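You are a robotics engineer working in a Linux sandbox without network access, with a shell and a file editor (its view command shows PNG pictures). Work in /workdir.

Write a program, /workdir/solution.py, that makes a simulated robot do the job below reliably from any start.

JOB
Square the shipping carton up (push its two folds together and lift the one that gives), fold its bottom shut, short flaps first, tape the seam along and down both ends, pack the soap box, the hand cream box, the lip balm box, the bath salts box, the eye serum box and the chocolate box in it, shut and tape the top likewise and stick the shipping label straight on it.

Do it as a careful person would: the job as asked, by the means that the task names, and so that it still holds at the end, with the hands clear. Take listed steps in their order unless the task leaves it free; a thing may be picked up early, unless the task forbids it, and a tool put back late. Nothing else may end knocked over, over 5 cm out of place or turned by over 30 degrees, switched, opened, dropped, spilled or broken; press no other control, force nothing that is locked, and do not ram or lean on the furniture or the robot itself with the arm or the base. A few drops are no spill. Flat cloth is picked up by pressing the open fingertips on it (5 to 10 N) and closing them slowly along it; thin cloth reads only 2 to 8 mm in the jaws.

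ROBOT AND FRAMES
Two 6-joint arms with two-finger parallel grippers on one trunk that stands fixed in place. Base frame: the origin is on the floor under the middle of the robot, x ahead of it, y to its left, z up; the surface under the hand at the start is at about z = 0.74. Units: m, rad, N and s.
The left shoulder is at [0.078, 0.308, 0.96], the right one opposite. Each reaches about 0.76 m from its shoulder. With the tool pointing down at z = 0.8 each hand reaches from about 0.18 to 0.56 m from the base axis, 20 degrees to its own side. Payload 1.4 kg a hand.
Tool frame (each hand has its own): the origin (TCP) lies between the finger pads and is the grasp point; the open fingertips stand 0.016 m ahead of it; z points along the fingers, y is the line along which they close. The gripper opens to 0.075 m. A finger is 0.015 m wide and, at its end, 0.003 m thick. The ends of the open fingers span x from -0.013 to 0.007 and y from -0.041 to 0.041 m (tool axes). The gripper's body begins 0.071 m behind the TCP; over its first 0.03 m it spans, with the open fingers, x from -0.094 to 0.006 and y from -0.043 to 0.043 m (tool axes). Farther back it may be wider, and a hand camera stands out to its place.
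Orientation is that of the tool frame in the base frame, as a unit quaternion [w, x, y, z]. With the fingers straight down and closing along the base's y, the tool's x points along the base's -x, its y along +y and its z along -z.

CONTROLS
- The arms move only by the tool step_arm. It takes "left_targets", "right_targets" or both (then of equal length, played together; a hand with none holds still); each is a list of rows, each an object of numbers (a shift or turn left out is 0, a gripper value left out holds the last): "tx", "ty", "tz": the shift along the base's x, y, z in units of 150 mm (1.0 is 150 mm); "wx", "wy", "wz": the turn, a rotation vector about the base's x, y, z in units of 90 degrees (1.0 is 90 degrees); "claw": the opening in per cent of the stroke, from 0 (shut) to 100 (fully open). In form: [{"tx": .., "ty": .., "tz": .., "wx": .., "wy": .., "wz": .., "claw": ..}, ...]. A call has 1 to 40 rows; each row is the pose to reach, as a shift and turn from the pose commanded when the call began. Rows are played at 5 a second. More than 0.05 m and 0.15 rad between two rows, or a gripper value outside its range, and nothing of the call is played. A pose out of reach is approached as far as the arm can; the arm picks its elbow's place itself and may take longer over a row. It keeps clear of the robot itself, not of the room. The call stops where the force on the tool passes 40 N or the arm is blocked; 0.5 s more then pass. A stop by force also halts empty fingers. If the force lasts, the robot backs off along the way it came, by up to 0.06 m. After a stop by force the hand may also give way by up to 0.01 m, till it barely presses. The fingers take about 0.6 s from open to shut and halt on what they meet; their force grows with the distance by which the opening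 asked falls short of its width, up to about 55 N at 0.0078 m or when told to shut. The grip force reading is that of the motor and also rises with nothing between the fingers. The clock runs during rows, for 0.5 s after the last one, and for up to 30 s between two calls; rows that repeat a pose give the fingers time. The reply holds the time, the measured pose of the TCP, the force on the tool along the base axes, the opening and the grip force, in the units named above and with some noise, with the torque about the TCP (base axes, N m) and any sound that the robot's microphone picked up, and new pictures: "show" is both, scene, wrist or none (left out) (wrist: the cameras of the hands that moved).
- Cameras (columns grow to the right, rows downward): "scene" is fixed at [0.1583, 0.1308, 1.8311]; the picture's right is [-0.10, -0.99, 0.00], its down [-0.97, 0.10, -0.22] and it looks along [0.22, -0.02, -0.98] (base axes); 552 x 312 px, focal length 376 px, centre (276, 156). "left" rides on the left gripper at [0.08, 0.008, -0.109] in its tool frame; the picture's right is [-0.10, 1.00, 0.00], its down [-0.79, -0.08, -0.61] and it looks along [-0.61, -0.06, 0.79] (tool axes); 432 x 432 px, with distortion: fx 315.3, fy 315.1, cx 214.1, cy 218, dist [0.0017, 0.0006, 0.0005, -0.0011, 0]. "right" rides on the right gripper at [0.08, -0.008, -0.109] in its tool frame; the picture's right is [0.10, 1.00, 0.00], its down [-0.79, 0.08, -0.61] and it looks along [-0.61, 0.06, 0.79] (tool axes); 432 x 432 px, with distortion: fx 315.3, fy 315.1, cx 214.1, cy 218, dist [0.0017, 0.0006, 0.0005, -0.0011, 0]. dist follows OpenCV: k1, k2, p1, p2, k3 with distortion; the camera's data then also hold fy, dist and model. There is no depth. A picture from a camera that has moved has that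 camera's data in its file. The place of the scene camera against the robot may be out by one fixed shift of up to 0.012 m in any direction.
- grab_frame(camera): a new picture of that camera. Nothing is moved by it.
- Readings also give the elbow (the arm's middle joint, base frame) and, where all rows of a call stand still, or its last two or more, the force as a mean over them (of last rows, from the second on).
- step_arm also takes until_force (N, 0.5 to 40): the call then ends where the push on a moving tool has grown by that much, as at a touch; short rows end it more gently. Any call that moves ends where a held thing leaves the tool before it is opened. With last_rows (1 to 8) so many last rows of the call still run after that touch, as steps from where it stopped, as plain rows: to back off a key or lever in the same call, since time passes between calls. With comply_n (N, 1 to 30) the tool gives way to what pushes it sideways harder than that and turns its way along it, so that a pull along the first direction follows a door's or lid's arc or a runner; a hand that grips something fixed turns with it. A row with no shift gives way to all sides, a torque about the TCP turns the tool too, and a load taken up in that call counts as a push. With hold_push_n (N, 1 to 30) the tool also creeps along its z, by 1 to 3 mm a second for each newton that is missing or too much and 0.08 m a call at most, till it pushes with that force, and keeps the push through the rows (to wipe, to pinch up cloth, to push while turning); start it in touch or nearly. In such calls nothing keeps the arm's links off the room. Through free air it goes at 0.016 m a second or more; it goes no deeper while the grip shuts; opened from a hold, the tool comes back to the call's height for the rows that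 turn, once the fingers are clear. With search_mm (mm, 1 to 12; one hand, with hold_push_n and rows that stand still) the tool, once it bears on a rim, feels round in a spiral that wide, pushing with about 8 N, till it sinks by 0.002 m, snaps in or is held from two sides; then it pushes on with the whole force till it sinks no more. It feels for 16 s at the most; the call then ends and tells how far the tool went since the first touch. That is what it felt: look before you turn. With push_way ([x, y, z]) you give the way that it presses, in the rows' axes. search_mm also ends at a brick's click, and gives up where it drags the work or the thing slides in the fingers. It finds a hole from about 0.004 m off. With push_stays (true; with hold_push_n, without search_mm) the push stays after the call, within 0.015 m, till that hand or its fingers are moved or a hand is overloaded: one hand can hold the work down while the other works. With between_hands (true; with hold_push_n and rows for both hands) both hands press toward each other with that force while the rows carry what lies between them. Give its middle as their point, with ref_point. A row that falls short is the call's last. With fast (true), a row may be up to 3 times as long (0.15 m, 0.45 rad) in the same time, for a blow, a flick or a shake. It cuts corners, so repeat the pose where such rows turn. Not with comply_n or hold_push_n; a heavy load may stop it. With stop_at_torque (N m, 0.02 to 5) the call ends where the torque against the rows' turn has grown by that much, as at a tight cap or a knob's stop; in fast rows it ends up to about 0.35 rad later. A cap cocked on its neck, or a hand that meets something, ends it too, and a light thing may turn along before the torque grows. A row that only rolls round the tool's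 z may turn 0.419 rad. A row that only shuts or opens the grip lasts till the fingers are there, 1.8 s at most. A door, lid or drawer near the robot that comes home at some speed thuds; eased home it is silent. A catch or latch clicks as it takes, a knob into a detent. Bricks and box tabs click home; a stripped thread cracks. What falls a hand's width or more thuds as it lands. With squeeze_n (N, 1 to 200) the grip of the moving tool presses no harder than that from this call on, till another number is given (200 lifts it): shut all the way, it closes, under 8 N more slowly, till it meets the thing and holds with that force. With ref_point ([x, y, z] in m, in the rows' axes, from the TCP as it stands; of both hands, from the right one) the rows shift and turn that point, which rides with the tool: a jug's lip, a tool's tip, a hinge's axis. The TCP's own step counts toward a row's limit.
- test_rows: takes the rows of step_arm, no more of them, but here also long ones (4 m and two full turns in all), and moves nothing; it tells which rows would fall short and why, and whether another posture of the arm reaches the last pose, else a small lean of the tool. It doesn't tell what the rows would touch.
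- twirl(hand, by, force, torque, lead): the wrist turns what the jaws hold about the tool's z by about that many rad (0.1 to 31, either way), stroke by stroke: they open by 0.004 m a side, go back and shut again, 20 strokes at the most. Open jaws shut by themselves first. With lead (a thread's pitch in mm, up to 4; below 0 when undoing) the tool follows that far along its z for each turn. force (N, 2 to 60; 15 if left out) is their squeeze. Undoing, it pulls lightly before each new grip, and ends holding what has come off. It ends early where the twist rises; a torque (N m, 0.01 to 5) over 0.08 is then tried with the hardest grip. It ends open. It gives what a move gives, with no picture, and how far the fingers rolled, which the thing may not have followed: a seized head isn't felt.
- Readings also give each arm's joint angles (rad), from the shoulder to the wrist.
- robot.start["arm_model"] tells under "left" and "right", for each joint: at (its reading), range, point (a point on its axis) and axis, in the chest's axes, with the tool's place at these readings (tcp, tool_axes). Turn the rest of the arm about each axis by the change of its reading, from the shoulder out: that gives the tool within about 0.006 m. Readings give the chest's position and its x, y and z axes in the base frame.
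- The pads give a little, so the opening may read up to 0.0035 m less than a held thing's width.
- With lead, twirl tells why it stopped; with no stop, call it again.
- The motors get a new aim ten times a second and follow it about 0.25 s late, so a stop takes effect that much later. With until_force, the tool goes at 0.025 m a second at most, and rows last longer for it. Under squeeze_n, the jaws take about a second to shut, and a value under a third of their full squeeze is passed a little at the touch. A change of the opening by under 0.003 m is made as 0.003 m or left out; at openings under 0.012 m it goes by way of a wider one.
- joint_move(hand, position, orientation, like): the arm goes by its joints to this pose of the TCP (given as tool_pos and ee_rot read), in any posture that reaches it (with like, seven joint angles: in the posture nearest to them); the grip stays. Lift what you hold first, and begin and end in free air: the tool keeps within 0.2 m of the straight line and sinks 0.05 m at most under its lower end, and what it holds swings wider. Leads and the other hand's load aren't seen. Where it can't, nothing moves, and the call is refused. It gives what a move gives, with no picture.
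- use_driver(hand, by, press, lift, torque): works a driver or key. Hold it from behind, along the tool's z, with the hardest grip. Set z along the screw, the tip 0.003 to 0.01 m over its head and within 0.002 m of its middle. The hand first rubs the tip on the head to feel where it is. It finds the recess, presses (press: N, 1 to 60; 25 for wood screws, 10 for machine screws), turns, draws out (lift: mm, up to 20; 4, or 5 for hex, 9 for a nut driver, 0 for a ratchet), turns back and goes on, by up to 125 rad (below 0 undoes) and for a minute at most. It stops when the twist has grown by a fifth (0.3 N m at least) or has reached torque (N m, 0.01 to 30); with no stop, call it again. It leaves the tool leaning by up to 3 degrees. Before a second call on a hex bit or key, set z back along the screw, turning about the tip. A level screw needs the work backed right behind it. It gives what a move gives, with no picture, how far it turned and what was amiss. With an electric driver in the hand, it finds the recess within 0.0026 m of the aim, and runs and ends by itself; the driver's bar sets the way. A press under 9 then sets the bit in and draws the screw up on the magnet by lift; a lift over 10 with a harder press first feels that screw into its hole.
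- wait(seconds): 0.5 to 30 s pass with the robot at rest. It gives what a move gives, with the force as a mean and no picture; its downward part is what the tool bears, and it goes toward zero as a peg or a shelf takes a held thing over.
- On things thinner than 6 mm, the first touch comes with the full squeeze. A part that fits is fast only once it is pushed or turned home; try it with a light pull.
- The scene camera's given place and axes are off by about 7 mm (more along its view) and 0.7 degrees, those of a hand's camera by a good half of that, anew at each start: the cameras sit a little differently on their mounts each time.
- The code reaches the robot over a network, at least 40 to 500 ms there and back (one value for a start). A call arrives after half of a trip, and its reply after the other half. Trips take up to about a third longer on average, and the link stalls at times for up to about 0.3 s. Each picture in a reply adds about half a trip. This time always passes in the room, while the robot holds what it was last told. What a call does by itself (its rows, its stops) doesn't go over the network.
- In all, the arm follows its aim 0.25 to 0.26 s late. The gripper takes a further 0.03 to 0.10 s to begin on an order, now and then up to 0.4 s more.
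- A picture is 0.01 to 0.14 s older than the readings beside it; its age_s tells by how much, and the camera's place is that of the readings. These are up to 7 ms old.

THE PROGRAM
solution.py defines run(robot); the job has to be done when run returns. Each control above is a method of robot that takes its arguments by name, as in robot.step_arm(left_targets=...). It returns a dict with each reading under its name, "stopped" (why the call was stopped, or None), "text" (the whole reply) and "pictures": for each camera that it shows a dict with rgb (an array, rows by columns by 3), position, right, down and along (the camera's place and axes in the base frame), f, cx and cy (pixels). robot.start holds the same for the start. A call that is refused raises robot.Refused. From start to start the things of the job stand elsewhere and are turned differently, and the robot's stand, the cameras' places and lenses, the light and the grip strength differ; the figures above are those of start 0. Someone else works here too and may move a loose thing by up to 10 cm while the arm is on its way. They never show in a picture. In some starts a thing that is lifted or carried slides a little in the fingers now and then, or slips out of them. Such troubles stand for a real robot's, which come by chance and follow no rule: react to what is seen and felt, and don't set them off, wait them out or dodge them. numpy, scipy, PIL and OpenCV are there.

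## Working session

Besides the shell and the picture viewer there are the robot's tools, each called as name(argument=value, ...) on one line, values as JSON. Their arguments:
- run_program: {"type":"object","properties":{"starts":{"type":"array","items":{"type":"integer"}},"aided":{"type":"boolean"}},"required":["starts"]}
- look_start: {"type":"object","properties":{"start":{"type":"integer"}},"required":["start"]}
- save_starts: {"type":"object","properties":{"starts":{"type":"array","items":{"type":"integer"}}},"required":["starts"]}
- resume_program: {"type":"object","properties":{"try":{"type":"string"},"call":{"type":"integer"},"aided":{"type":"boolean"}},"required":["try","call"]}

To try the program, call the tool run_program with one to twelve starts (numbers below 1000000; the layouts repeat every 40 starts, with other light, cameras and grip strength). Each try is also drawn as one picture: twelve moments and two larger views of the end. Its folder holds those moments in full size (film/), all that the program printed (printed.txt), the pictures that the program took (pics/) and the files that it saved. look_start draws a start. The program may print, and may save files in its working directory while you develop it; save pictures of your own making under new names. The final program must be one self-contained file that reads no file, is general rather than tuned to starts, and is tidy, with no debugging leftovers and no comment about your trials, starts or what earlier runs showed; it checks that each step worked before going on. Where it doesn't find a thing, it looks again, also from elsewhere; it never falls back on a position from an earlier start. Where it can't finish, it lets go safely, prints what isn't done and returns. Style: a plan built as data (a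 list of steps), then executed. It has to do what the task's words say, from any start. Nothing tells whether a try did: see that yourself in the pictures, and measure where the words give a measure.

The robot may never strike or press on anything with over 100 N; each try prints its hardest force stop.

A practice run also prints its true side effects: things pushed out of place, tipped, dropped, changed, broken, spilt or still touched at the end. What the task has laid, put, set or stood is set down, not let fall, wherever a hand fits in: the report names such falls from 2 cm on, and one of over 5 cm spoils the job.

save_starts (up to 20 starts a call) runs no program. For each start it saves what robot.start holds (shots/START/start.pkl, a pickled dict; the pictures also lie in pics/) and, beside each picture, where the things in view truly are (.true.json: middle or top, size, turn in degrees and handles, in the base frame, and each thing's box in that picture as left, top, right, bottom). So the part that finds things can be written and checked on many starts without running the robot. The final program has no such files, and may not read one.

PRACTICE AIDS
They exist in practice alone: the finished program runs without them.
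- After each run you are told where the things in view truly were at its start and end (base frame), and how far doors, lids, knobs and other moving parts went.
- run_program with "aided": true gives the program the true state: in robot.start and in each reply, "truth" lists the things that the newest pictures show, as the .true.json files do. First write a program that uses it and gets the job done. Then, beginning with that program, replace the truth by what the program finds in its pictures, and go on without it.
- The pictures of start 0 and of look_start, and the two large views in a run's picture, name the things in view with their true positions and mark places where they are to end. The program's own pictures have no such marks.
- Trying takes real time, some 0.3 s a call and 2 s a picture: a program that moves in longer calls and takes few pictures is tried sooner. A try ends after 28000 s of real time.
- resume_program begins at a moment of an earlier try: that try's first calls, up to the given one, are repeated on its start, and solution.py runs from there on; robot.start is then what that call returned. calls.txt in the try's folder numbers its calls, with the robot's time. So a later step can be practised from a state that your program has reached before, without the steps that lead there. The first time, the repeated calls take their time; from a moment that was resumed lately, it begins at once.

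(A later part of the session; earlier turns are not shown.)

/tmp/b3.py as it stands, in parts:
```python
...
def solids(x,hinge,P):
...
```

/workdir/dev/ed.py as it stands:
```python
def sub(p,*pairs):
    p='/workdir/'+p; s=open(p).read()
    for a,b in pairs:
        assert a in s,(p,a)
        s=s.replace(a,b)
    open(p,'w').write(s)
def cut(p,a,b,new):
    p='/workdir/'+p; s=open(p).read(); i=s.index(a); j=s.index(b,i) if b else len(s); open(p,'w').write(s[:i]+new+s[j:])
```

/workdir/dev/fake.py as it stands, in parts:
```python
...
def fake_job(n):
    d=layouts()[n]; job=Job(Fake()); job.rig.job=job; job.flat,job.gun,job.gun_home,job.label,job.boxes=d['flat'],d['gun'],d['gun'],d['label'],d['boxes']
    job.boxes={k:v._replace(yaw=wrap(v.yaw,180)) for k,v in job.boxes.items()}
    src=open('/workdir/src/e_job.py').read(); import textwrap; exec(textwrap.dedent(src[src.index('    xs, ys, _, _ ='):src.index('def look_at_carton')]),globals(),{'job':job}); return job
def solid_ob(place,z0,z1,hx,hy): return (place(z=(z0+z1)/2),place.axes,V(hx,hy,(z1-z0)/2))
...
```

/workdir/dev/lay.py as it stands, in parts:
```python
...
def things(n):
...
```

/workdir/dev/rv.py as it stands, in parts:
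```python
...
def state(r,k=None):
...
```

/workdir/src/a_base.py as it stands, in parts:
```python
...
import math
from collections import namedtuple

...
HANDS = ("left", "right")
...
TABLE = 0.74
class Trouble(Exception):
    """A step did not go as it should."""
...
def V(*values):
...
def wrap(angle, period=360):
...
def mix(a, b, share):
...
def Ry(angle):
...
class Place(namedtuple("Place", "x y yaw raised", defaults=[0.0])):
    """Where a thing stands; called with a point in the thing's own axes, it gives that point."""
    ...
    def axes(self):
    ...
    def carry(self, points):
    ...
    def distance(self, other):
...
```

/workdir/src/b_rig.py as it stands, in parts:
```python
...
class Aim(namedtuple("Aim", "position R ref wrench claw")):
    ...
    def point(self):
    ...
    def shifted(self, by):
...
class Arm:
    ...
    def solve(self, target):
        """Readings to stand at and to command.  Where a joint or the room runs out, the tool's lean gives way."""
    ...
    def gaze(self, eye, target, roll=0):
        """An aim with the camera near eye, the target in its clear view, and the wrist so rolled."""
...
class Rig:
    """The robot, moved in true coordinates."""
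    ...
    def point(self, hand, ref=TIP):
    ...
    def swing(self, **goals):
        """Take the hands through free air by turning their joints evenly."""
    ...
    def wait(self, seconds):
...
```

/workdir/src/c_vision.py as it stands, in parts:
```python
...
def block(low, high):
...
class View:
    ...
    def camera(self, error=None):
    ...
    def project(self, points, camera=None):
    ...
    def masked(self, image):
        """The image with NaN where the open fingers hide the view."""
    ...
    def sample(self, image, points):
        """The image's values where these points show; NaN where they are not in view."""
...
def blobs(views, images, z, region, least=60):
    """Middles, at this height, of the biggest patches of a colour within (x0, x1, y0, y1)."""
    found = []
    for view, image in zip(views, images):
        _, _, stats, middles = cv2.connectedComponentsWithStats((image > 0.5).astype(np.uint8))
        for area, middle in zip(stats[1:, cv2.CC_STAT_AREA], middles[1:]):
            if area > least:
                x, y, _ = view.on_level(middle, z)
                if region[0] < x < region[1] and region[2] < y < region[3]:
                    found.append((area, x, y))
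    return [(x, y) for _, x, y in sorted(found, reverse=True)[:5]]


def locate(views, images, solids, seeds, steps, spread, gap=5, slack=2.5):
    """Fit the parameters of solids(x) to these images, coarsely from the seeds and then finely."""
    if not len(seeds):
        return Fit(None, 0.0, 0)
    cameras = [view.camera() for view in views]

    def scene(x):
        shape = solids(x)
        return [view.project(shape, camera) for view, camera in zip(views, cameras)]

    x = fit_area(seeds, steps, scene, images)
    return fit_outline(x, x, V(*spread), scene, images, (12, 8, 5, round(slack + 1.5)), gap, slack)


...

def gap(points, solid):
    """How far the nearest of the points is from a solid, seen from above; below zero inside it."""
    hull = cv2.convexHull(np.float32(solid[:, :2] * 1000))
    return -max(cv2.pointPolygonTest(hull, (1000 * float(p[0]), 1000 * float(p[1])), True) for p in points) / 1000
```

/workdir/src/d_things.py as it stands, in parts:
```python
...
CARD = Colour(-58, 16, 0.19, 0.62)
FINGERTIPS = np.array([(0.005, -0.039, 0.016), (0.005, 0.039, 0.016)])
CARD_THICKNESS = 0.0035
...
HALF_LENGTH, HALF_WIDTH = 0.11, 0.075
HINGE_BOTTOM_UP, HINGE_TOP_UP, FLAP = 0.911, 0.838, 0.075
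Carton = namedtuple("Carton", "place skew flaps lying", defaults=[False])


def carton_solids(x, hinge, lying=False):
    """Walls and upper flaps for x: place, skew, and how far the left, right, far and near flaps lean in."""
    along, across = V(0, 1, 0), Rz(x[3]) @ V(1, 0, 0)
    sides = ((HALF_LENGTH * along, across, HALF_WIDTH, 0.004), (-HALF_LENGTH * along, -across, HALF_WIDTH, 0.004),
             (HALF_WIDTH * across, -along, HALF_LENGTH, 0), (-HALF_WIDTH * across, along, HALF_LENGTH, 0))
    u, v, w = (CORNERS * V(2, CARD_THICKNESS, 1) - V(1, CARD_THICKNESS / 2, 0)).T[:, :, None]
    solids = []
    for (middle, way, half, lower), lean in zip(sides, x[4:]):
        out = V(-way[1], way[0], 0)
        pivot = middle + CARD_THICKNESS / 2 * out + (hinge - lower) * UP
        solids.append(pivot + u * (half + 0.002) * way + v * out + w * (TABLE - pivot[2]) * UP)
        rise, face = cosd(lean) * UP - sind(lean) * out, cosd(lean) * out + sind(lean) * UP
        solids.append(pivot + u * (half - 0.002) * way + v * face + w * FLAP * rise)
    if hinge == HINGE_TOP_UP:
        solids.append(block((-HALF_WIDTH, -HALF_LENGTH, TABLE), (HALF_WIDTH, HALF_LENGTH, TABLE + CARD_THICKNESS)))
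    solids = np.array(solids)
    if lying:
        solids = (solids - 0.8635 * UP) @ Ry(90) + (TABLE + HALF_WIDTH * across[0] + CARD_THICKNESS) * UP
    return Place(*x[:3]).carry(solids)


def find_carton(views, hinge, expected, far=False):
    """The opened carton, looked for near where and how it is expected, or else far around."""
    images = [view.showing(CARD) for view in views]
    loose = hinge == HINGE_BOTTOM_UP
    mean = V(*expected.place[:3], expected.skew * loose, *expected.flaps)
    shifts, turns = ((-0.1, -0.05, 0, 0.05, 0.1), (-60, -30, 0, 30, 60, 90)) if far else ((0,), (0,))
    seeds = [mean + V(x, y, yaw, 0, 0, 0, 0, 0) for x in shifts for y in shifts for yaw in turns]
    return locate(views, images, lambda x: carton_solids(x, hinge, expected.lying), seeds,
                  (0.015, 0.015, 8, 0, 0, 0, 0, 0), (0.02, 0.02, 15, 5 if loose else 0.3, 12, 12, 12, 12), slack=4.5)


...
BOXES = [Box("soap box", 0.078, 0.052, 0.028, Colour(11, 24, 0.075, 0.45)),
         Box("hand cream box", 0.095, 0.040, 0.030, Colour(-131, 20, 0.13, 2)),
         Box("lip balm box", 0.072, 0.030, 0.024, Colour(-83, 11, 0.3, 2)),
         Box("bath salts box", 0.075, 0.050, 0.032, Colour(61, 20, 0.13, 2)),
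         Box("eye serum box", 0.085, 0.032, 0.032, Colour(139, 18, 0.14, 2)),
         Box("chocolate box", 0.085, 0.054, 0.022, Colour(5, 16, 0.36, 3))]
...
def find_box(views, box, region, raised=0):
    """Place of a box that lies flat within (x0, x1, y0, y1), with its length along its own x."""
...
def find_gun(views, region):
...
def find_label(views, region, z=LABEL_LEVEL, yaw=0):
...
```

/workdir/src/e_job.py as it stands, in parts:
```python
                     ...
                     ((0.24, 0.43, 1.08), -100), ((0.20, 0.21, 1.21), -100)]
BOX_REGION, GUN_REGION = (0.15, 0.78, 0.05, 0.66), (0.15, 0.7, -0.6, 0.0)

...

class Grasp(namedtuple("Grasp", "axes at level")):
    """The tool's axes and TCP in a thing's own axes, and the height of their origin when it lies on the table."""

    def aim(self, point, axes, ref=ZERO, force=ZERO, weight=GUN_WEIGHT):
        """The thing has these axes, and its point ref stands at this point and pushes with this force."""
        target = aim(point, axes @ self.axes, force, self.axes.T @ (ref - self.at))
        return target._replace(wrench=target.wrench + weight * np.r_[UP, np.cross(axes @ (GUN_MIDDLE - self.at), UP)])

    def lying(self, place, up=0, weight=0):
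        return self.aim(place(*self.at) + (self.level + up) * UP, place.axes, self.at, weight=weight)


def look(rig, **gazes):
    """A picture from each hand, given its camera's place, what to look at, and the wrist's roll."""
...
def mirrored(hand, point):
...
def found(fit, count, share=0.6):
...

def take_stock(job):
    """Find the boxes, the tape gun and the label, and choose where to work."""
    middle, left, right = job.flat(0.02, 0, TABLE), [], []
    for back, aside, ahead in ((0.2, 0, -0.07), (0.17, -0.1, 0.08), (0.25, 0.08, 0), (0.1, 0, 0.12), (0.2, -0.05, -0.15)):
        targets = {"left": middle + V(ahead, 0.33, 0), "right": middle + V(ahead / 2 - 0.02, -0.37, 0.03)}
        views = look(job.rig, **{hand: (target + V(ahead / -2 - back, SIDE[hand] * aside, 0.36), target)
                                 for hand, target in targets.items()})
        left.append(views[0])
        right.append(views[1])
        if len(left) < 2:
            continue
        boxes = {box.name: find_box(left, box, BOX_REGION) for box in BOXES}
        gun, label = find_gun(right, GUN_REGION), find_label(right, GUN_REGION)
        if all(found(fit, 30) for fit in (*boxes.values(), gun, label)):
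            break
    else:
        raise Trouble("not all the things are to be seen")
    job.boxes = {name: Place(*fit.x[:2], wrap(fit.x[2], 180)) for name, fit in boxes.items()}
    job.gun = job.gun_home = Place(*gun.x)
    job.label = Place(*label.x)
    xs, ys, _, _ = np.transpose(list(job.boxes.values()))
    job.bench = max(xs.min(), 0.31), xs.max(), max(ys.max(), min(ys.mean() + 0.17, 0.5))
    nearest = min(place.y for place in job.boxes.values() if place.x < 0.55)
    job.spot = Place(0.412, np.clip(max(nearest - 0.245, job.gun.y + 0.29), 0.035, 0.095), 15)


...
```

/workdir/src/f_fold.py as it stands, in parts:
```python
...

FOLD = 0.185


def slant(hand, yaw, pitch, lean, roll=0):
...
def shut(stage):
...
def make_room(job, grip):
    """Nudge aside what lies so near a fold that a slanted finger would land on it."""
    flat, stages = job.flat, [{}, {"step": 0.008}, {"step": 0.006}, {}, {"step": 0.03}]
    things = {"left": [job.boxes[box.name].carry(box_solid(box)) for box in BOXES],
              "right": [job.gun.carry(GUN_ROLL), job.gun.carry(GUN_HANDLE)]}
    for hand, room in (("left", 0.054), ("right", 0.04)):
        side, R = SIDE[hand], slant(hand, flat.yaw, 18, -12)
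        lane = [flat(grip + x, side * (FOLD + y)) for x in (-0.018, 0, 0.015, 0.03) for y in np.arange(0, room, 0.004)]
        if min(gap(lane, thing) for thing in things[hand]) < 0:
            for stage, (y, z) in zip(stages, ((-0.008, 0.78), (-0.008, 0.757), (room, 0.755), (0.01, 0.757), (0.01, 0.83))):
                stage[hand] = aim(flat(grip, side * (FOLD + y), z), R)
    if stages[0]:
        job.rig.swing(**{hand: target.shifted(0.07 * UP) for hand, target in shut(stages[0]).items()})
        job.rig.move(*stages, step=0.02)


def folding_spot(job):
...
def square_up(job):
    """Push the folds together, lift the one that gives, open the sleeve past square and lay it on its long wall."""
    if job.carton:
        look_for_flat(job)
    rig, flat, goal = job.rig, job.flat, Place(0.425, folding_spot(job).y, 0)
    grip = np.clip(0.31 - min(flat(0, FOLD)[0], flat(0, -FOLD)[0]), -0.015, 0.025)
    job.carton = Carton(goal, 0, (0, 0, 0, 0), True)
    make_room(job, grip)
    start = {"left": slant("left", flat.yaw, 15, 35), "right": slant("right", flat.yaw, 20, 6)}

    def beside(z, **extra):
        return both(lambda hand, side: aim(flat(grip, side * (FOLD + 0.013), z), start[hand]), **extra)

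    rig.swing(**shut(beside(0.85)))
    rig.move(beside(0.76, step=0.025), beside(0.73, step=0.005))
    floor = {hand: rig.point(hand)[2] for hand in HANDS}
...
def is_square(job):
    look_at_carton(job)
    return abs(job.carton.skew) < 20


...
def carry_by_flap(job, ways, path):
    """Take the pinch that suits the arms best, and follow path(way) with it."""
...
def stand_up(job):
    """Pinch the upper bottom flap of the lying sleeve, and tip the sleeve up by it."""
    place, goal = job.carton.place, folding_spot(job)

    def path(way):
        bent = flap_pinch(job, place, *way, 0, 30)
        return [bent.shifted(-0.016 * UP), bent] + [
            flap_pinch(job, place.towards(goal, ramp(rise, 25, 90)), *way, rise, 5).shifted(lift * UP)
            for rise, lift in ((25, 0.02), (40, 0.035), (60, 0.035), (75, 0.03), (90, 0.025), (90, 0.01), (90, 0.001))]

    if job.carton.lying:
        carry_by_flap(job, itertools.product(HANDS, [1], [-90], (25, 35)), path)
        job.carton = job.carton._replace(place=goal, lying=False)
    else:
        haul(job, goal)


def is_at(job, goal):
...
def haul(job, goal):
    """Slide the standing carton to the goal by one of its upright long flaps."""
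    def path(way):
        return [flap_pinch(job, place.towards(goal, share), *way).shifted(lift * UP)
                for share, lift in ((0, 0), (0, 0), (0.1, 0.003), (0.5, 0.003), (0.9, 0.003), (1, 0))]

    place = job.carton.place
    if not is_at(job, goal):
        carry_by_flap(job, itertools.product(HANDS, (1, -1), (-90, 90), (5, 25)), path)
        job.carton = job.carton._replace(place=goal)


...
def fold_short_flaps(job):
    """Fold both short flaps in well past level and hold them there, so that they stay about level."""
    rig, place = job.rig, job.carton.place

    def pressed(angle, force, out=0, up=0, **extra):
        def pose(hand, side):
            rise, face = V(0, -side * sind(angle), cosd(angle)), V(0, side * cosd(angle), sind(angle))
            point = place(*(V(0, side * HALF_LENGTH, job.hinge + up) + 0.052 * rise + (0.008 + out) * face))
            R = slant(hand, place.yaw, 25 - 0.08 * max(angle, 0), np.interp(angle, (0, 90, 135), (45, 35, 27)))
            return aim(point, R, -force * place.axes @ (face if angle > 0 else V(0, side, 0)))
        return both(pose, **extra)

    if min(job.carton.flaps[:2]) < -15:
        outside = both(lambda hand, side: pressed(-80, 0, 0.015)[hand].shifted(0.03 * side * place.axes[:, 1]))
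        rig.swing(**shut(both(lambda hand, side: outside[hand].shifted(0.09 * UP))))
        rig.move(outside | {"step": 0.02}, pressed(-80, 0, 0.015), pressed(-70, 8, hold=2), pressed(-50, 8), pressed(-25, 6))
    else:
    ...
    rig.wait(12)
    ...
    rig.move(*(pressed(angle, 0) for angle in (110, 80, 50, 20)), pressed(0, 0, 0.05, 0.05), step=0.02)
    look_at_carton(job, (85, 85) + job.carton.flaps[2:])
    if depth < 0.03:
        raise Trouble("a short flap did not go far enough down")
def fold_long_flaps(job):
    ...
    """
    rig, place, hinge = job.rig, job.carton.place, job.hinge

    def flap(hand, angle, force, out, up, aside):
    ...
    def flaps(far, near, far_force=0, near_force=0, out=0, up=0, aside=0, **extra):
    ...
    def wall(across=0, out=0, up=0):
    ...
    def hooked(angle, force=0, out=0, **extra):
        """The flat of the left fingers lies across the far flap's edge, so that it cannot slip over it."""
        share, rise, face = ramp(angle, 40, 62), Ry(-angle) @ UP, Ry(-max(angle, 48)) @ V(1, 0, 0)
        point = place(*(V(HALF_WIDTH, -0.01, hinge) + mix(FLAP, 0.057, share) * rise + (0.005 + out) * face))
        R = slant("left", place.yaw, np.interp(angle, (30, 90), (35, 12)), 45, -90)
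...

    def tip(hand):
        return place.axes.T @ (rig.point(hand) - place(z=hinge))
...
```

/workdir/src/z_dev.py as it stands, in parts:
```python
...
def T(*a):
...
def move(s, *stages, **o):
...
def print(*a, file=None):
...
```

View /tmp/m.png

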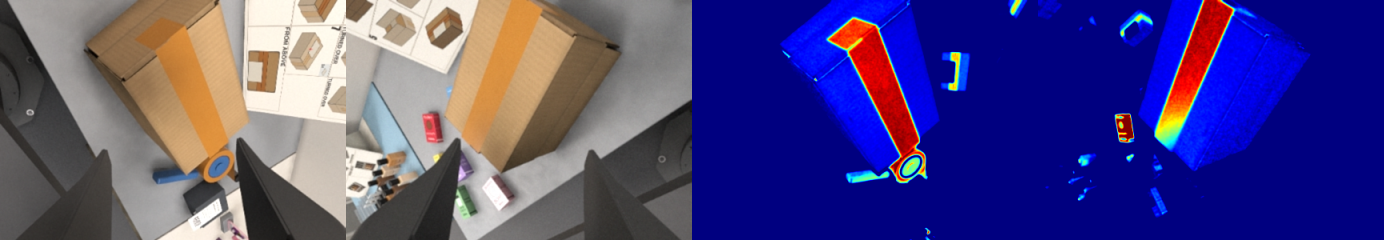

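```bash
cd /workdir; cp -r src /tmp/src_093
python3 - <<'E'
exec(open('/workdir/dev/ed.py').read())
sub('src/a_base.py',('from collections import namedtuple','from collections import Counter, namedtuple'))
s=open('src/c_vision.py').read()
i=s.index('def gap(points, solid):')
s=s[:i]+'''def gap(a, b):
    """How far two convex solids are apart, seen from above; below zero where they overlap."""
    hulls = [cv2.convexHull(np.float32(solid[:, :2]))[:, 0] for solid in (a, b)]
    sides = np.vstack([np.roll(hull, -1, 0) - hull for hull in hulls])
    normals = sides[:, ::-1] * (1, -1) / np.linalg.norm(sides, axis=1, keepdims=True)
    p, q = (hull @ normals.T for hull in hulls)
    return np.maximum(p.min(0) - q.max(0), q.min(0) - p.max(0)).max()


'''
open('src/c_vision.py','w').write(s)
sub('src/c_vision.py',
('sorted(found, reverse=True)[:5]','sorted(found, reverse=True)[:8]'),
('gap=5, slack=2.5):\n    """Fit the parameters of solids(x) to these images, coarsely from the seeds and then finely."""','gap=5, slack=2.5, setback=0.0):\n    """Fit the parameters of solids(x) to these images, coarsely from the seeds and then finely."""'),
('    cameras = [view.camera() for view in views]\n','    cameras = [(position - setback * axes[:, 2], axes) for position, axes in (view.camera() for view in views)]\n'))
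sub('src/d_things.py',
('[(0.005, -0.039, 0.016), (0.005, 0.039, 0.016)]','[(0.005, -0.04, 0.016), (0.005, 0.04, 0.016)]'),
('''Carton = namedtuple("Carton", "place skew flaps lying", defaults=[False])


def carton_solids(x, hinge, lying=False):''','''# lying is 1 where the bottom faces the robot and -1 where it faces away; hinge is the height of the upper flaps' creases.
Carton = namedtuple("Carton", "place skew flaps lying hinge", defaults=[0, HINGE_BOTTOM_UP])


def carton_solids(x, hinge, lying=0):'''),
('@ Ry(90) + (TABLE','@ Ry(90 * lying) + (TABLE'),
('''def find_carton(views, hinge, expected, far=False):''','''def find_carton(views, expected, far=False):'''),
('    loose = hinge == HINGE_BOTTOM_UP\n','    loose = expected.hinge == HINGE_BOTTOM_UP\n'),
('carton_solids(x, hinge, expected.lying), seeds,','carton_solids(x, expected.hinge, expected.lying), seeds,'),
('12, 12, 12, 12), slack=4.5)','12, 12, 12, 12), slack=4.5, setback=0.005)'))

s=open('src/e_job.py').read()
a=s.index('BOX_REGION, GUN_REGION'); b=s.index('class Grasp')
s=s[:a]+'''# What to look at, how far behind it the camera stands, and the wrist's roll: together these show an arm's side of the table.
SURVEY = [(0.42, 0.38, 0.17, 0), (0.26, 0.36, 0.06, 0), (0.57, 0.36, 0.22, 0), (0.4, 0.21, 0.15, 0),
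          (0.25, 0.52, 0.02, ROLLX), (0.36, 0.54, 0.15, 0), (0.26, 0.21, 0.05, 0), (0.55, 0.54, 0.22, 0)]
BOX_REGION, GUN_REGION = (0.15, 0.78, -0.1, 0.68), (0.12, 0.72, -0.68, 0.05)


class Job:
    """The robot, and what is known of the things."""

    def __init__(self, robot):
        self.rig = Rig(robot)
        self.flat = self.carton = self.label = self.gun = self.gun_home = self.parking = self.spot = self.bench = None
        self.boxes, self.held = {}, {}
        self.guesses = []
        self.bare = set()
        self.failures = 0

    @property
    def hinge(self):
        return self.carton.hinge if self.carton else HINGE_BOTTOM_UP

    @property
    def free_hands(self):
        return [hand for hand in HANDS if hand not in self.held]


'''.replace('ROLLX','90')+s[b:]
a=s.index('def take_stock')
s=s[:a]+'''def survey(job, hands):
    """Ever more views of the table from each of these hands."""
    views = {hand: [] for hand in hands}
    for x, y, back, roll in SURVEY:
        gazes = {hand: (mirrored(hand, (x - back, y, TABLE + 0.41)), mirrored(hand, (x, y, TABLE)), roll) for hand in hands}
        for hand, view in zip(hands, look(job.rig, **gazes)):
            views[hand].append(view)
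        yield views


def take_stock(job):
    """Find the boxes, the tape gun and the label, and choose where to work."""
    for views in itertools.islice(survey(job, HANDS), 2, None):
        boxes = {box.name: find_box(views["left"], box, BOX_REGION) for box in BOXES}
        gun, label = find_gun(views["right"], GUN_REGION), find_label(views["right"], GUN_REGION)
        if all(found(fit, 40) for fit in (*boxes.values(), gun, label)):
            break
    else:
        raise Trouble("not all the things are to be seen")
    job.boxes = {name: Place(*fit.x[:2], wrap(fit.x[2], 180)) for name, fit in boxes.items()}
    job.gun, job.label = Place(*gun.x), Place(*label.x)
    xs, ys, _, _ = np.transpose(list(job.boxes.values()))
    job.bench = max(xs.min(), 0.31), xs.max(), max(ys.max(), min(ys.mean() + 0.17, 0.5))
    nearest = min(place.y for place in job.boxes.values() if place.x < 0.55)
    job.spot = Place(0.412, np.clip(max(nearest - 0.245, job.gun.y + 0.29), 0.035, 0.095), 15)


def expect_flaps(job, flaps):
    """At the next look each flap may lean as flaps tells, or still about as it does."""
    leans = [[new, mix(was, new, 0.25)][:1 + (abs(new - was) > 20)] for was, new in zip(job.carton.flaps, flaps)]
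    job.guesses = [job.carton._replace(flaps=guess) for guess in itertools.product(*leans)]


def sees_carton(job, views, far=False):
    """Find the carton in these views, in the likeliest of the states that it may be in."""
    fits = [(find_carton(views, guess, far), guess) for guess in job.guesses or [job.carton]]
    fit, guess = max(fits, key=lambda pair: pair[0].share + 0.05 * (pair is fits[0]))
    if not found(fit, 60 * min(len(views), 2), 0.7):
        return False
    job.carton = guess._replace(place=Place(*fit.x[:2], wrap(fit.x[2], 180)), skew=fit.x[3], flaps=tuple(fit.x[4:]))
    job.guesses = []
    return True


def look_at_carton(job):
    """Find the carton anew, with the cameras of the hands that are free."""
    likeliest, views = (job.guesses or [job.carton])[0], []
    target = likeliest.place(z=likeliest.hinge - 0.04)
    for back, aside, height, roll in ((0.17, 0.21, 0.33, -60), (0.1, 0.26, 0.27, -35), (0.2, 0.28, 0.38, -50)):
        views += look(job.rig, **{hand: (target + mirrored(hand, (-back, aside, height)), target, roll) for hand in job.free_hands})
        if len(views) > 1 and (sees_carton(job, views) or sees_carton(job, views, far=True)):
            return views
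    raise Trouble("the carton does not stand as it should")


'''
open('src/e_job.py','w').write(s)

sub('src/f_fold.py',
('''        lane = [flat(grip + x, side * (FOLD + y)) for x in (-0.018, 0, 0.015, 0.03) for y in np.arange(0, room, 0.004)]
''','''        lane = flat.carry(block((grip - 0.018, side * FOLD, 0), (grip + 0.03, side * (FOLD + room - 0.003), 0)))
'''),
('    job.carton = Carton(goal, 0, (0, 0, 0, 0), True)\n','    job.carton = Carton(goal, 0, (0, 0, 0, 0), 1)\n'),
('''        carry_by_flap(job, itertools.product(HANDS, [1], [-90], (25, 35)), path)
        job.carton = job.carton._replace(place=goal, lying=False)
''','''        job.guesses = [job.carton._replace(place=goal, lying=0), job.carton]
        carry_by_flap(job, itertools.product(HANDS, [1], [-90], (25, 35)), path)
'''),
('''    place = job.carton.place
    if not is_at(job, goal):
        carry_by_flap(job, itertools.product(HANDS, (1, -1), (-90, 90), (5, 25)), path)
        job.carton = job.carton._replace(place=goal)
''','''    place, sides = job.carton.place, [side for side, lean in zip((1, -1), job.carton.flaps[2:]) if lean < 30]
    if sides and not is_at(job, goal):
        job.guesses = [job.carton._replace(place=goal), job.carton]
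        carry_by_flap(job, itertools.product(HANDS, sides, (-90, 90), (5, 25)), path)


def keep_at_spot(job):
    """Haul the carton back if it has got far from where it is worked at."""
    goal = folding_spot(job)
    if job.carton.place.distance(goal) > 0.035 or abs(job.carton.place.yaw - goal.yaw) > 12:
        haul(job, goal)
        look_at_carton(job)
'''),
('''so that they stay about level."""
    rig, place = job.rig, job.carton.place
''','''so that they stay about level."""
    keep_at_spot(job)
    expect_flaps(job, (85, 85) + job.carton.flaps[2:])
    rig, place = job.rig, job.carton.place
'''),
('''    look_at_carton(job, (85, 85) + job.carton.flaps[2:])
''','''    look_at_carton(job)
'''),
('''    rig, place, hinge = job.rig, job.carton.place, job.hinge
''','''    keep_at_spot(job)
    expect_flaps(job, (85, 85, 50, 50))
    rig, place, hinge, more = job.rig, job.carton.place, job.hinge, job.failures
'''),
('V(HALF_WIDTH, -0.01, hinge) + mix','V(HALF_WIDTH, mix(-0.022, -0.012, share), hinge) + mix'))
s=open('src/f_fold.py').read()
a=s.index('    def tip(hand):')
s=s[:a]+'''    def is_past_the_catch():
        return (rig.point("left") - rig.point("right")) @ place.axes[:, 0] < 0.101

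    clear = {"left": hooked(0, 0, 0.03)["left"].shifted(V(0, 0.12, 0.04)), "right": wall(0, 0.03, 0.1)}
    if job.carton.flaps[3] < LONG_FLAP_FOLDED:
        rig.swing(**shut(flaps(0, 0, out=0.025, up=0.05, aside=0.17)))
        rig.move(flaps(0, 0, out=0.03, up=0.012, aside=0.12, step=0.03), flaps(0, 0, out=0.03, up=0.012, step=0.025),
                 flaps(0, 0, out=0.005), flaps(3, 3, 5, 5), flaps(15, 18, 7, 7), flaps(20, 30, 7.5, 7.5))
        for force in np.arange(8.5, 13, 0.4):
            rig.move(flaps(20, 42, 7.5, force, hold=4))
            if is_past_the_catch():
                rig.move(flaps(20, 55, 5.5, 10, hold=2), flaps(18, 70, 3.5, 10), flaps(15, 88, 0.5, 11))
                rig.wait(5)
                rig.move(flaps(12, 88), flaps(10, 60), step=0.015)
                break
        rig.move(flaps(0, 35, out=0.02))
    else:
        rig.swing(**shut(clear))
    if job.carton.flaps[2] < LONG_FLAP_FOLDED:
        rig.move(hooked(0, 0, 0.02, right=wall(0, 0.02, 0.05)), {"right": wall(0, 0.015)}, hooked(0), step=0.015)
        rig.move(hooked(10, 7), hooked(28, 8), hooked(42, 9 + more, hold=10), hooked(52, 11 + more, hold=3),
                 hooked(62, 11 + more, hold=2), hooked(75, 10), hooked(88, 12), may_stop=True)
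        rig.wait(5)
        rig.move(hooked(88), hooked(65, right=wall(0, 0.015)), hooked(45, 0, 0.015, right=wall(0, 0.02, 0.03)))
    rig.move(clear, step=0.03)


def long_flaps_folded(job):
    look_at_carton(job)
    return min(job.carton.flaps[2:]) > LONG_FLAP_FOLDED


'''
s=s.replace('FOLD = 0.185\n','FOLD = 0.185\nLONG_FLAP_FOLDED = 40\n')
open('src/f_fold.py','w').write(s)
E
cat > /tmp/a.py <<'E'
exec(open('/workdir/dev/rv.py').read())
job=state('93_40'); vs=views('93_40',job)
import copy
def fake(hand,eye,target,roll=0):
    v=copy.copy(next(v for v in vs.values() if v.arm.name==hand)); arm=v.arm
    t=arm.gaze(eye,target,roll); v.q=arm.solve(t)[0]; return v,t
def cover(v,pts,r):
    ok=np.ones(len(pts),bool); im=v.masked(np.ones((432,432)))
    for d in ((r,0),(-r,0),(0,r),(0,-r)): ok&=~np.isnan(v.sample(im,pts+V(*d,0)))
    return ok
xs,ys=np.arange(0.2,0.45,0.025),np.arange(0.62,0.3,-0.04); pts=np.array([(x,y,0.76) for y in ys for x in xs])
for eye,roll in (((0.23,0.52),90),((0.23,0.52),-90),((0.25,0.4),90),((0.25,0.4),-90),((0.25,0.62),90),((0.25,0.62),-90),((0.16,0.46),0)):
    v,t=fake('left',V(*eye,1.15),V(0.25,0.52,TABLE),roll); print(eye,roll,t.position.round(2),v.camera()[0].round(2),' '.join(''.join('#' if c else '.' for c in row) for row in cover(v,pts,0.035).reshape(len(ys),-1)))
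c=Place(0.412,0.06,10)
for back,h,roll in ((0.1,1.17,-45),(0.1,1.17,45),(0.1,1.13,45),(0.1,1.13,-45),(0.1,1.2,45)):
    v,t=fake('left',c(-back,0,h),c(0,0,0.8),roll); p,R=v.camera(); print(back,h,roll,(c.axes.T@(p-c())).round(3),(c.axes.T@R[:,0]).round(2),t.position.round(2))
    print('   ',v.project(c.carry(np.array([(-0.077,0.11,0.914),(-0.077,-0.11,0.914),(0.077,0.11,0.914),(0.077,-0.11,0.914),(0,0.18,0.865),(0,-0.18,0.865),(0.045,0,0.8)]))).round().astype(int).tolist())
E
python3 /tmp/a.py
```

```text
(0.23, 0.52) 90 [0.2  0.53 1.02] [0.23 0.52 1.15] #######... ######.... ######.... ######.... #####..... #####..... #####..... ####......
(0.23, 0.52) -90 [0.24 0.48 1.02] [0.23 0.52 1.15] ....###### ########## ########## #######..# #####..... ######.... .######... ..######..
(0.25, 0.4) 90 [0.22 0.46 1.03] [0.25 0.4  1.15] #########. ########.. #######... ######.... #####..... ####...... ###....... .#........
(0.25, 0.4) -90 [0.23 0.4  1.02] [0.25 0.4  1.15] ###....... #######... ########## ########## ########## ###....### ###.....#. ###.......
(0.25, 0.62) 90 [0.21 0.59 1.02] [0.25 0.62 1.14] ######.... ######.... ######.... ######.... ######.... .#####.... ######.... ######....
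(0.25, 0.62) -90 [0.26 0.55 1.03] [0.25 0.61 1.14] ....#####. ########## ########## #######... ######.... #######... .#######.. .########.
(0.16, 0.46) 0 [0.19 0.51 1.02] [0.16 0.46 1.14] .#####.... ########.# ########## ########## ########## .........# .......... ..........
0.1 1.17 -45 [-0.105  0.004  1.163] [ 0.53 -0.84  0.13] [0.31 0.03 1.03]
    [[69, 79], [308, 235], [181, -102], [407, 79], [61, -27], [382, 200], [246, 80]]
0.1 1.17 45 [-0.101  0.008  1.163] [-0.48  0.86 -0.19] [0.38 0.08 1.05]
    [[381, 139], [116, -38], [263, 267], [63, 151], [366, 223], [44, 22], [208, 146]]
0.1 1.13 45 [-0.099  0.004  1.127] [-0.27  0.95 -0.13] [0.39 0.07 1.01]
    [[416, 102], [62, -18], [306, 272], [64, 199], [412, 197], [12, 69], [214, 152]]
0.1 1.13 -45 [-0.102  0.001  1.127] [ 0.69 -0.7   0.18] [0.33 0.02 1.  ]
    [[50, 23], [290, 266], [229, -148], [428, 119], [71, -97], [372, 242], [255, 83]]
0.1 1.2 45 [-0.102  0.01   1.19 ] [-0.62  0.75 -0.22] [0.37 0.08 1.07]
    [[358, 159], [152, -44], [237, 259], [69, 118], [335, 235], [72, -5], [204, 141]]
```

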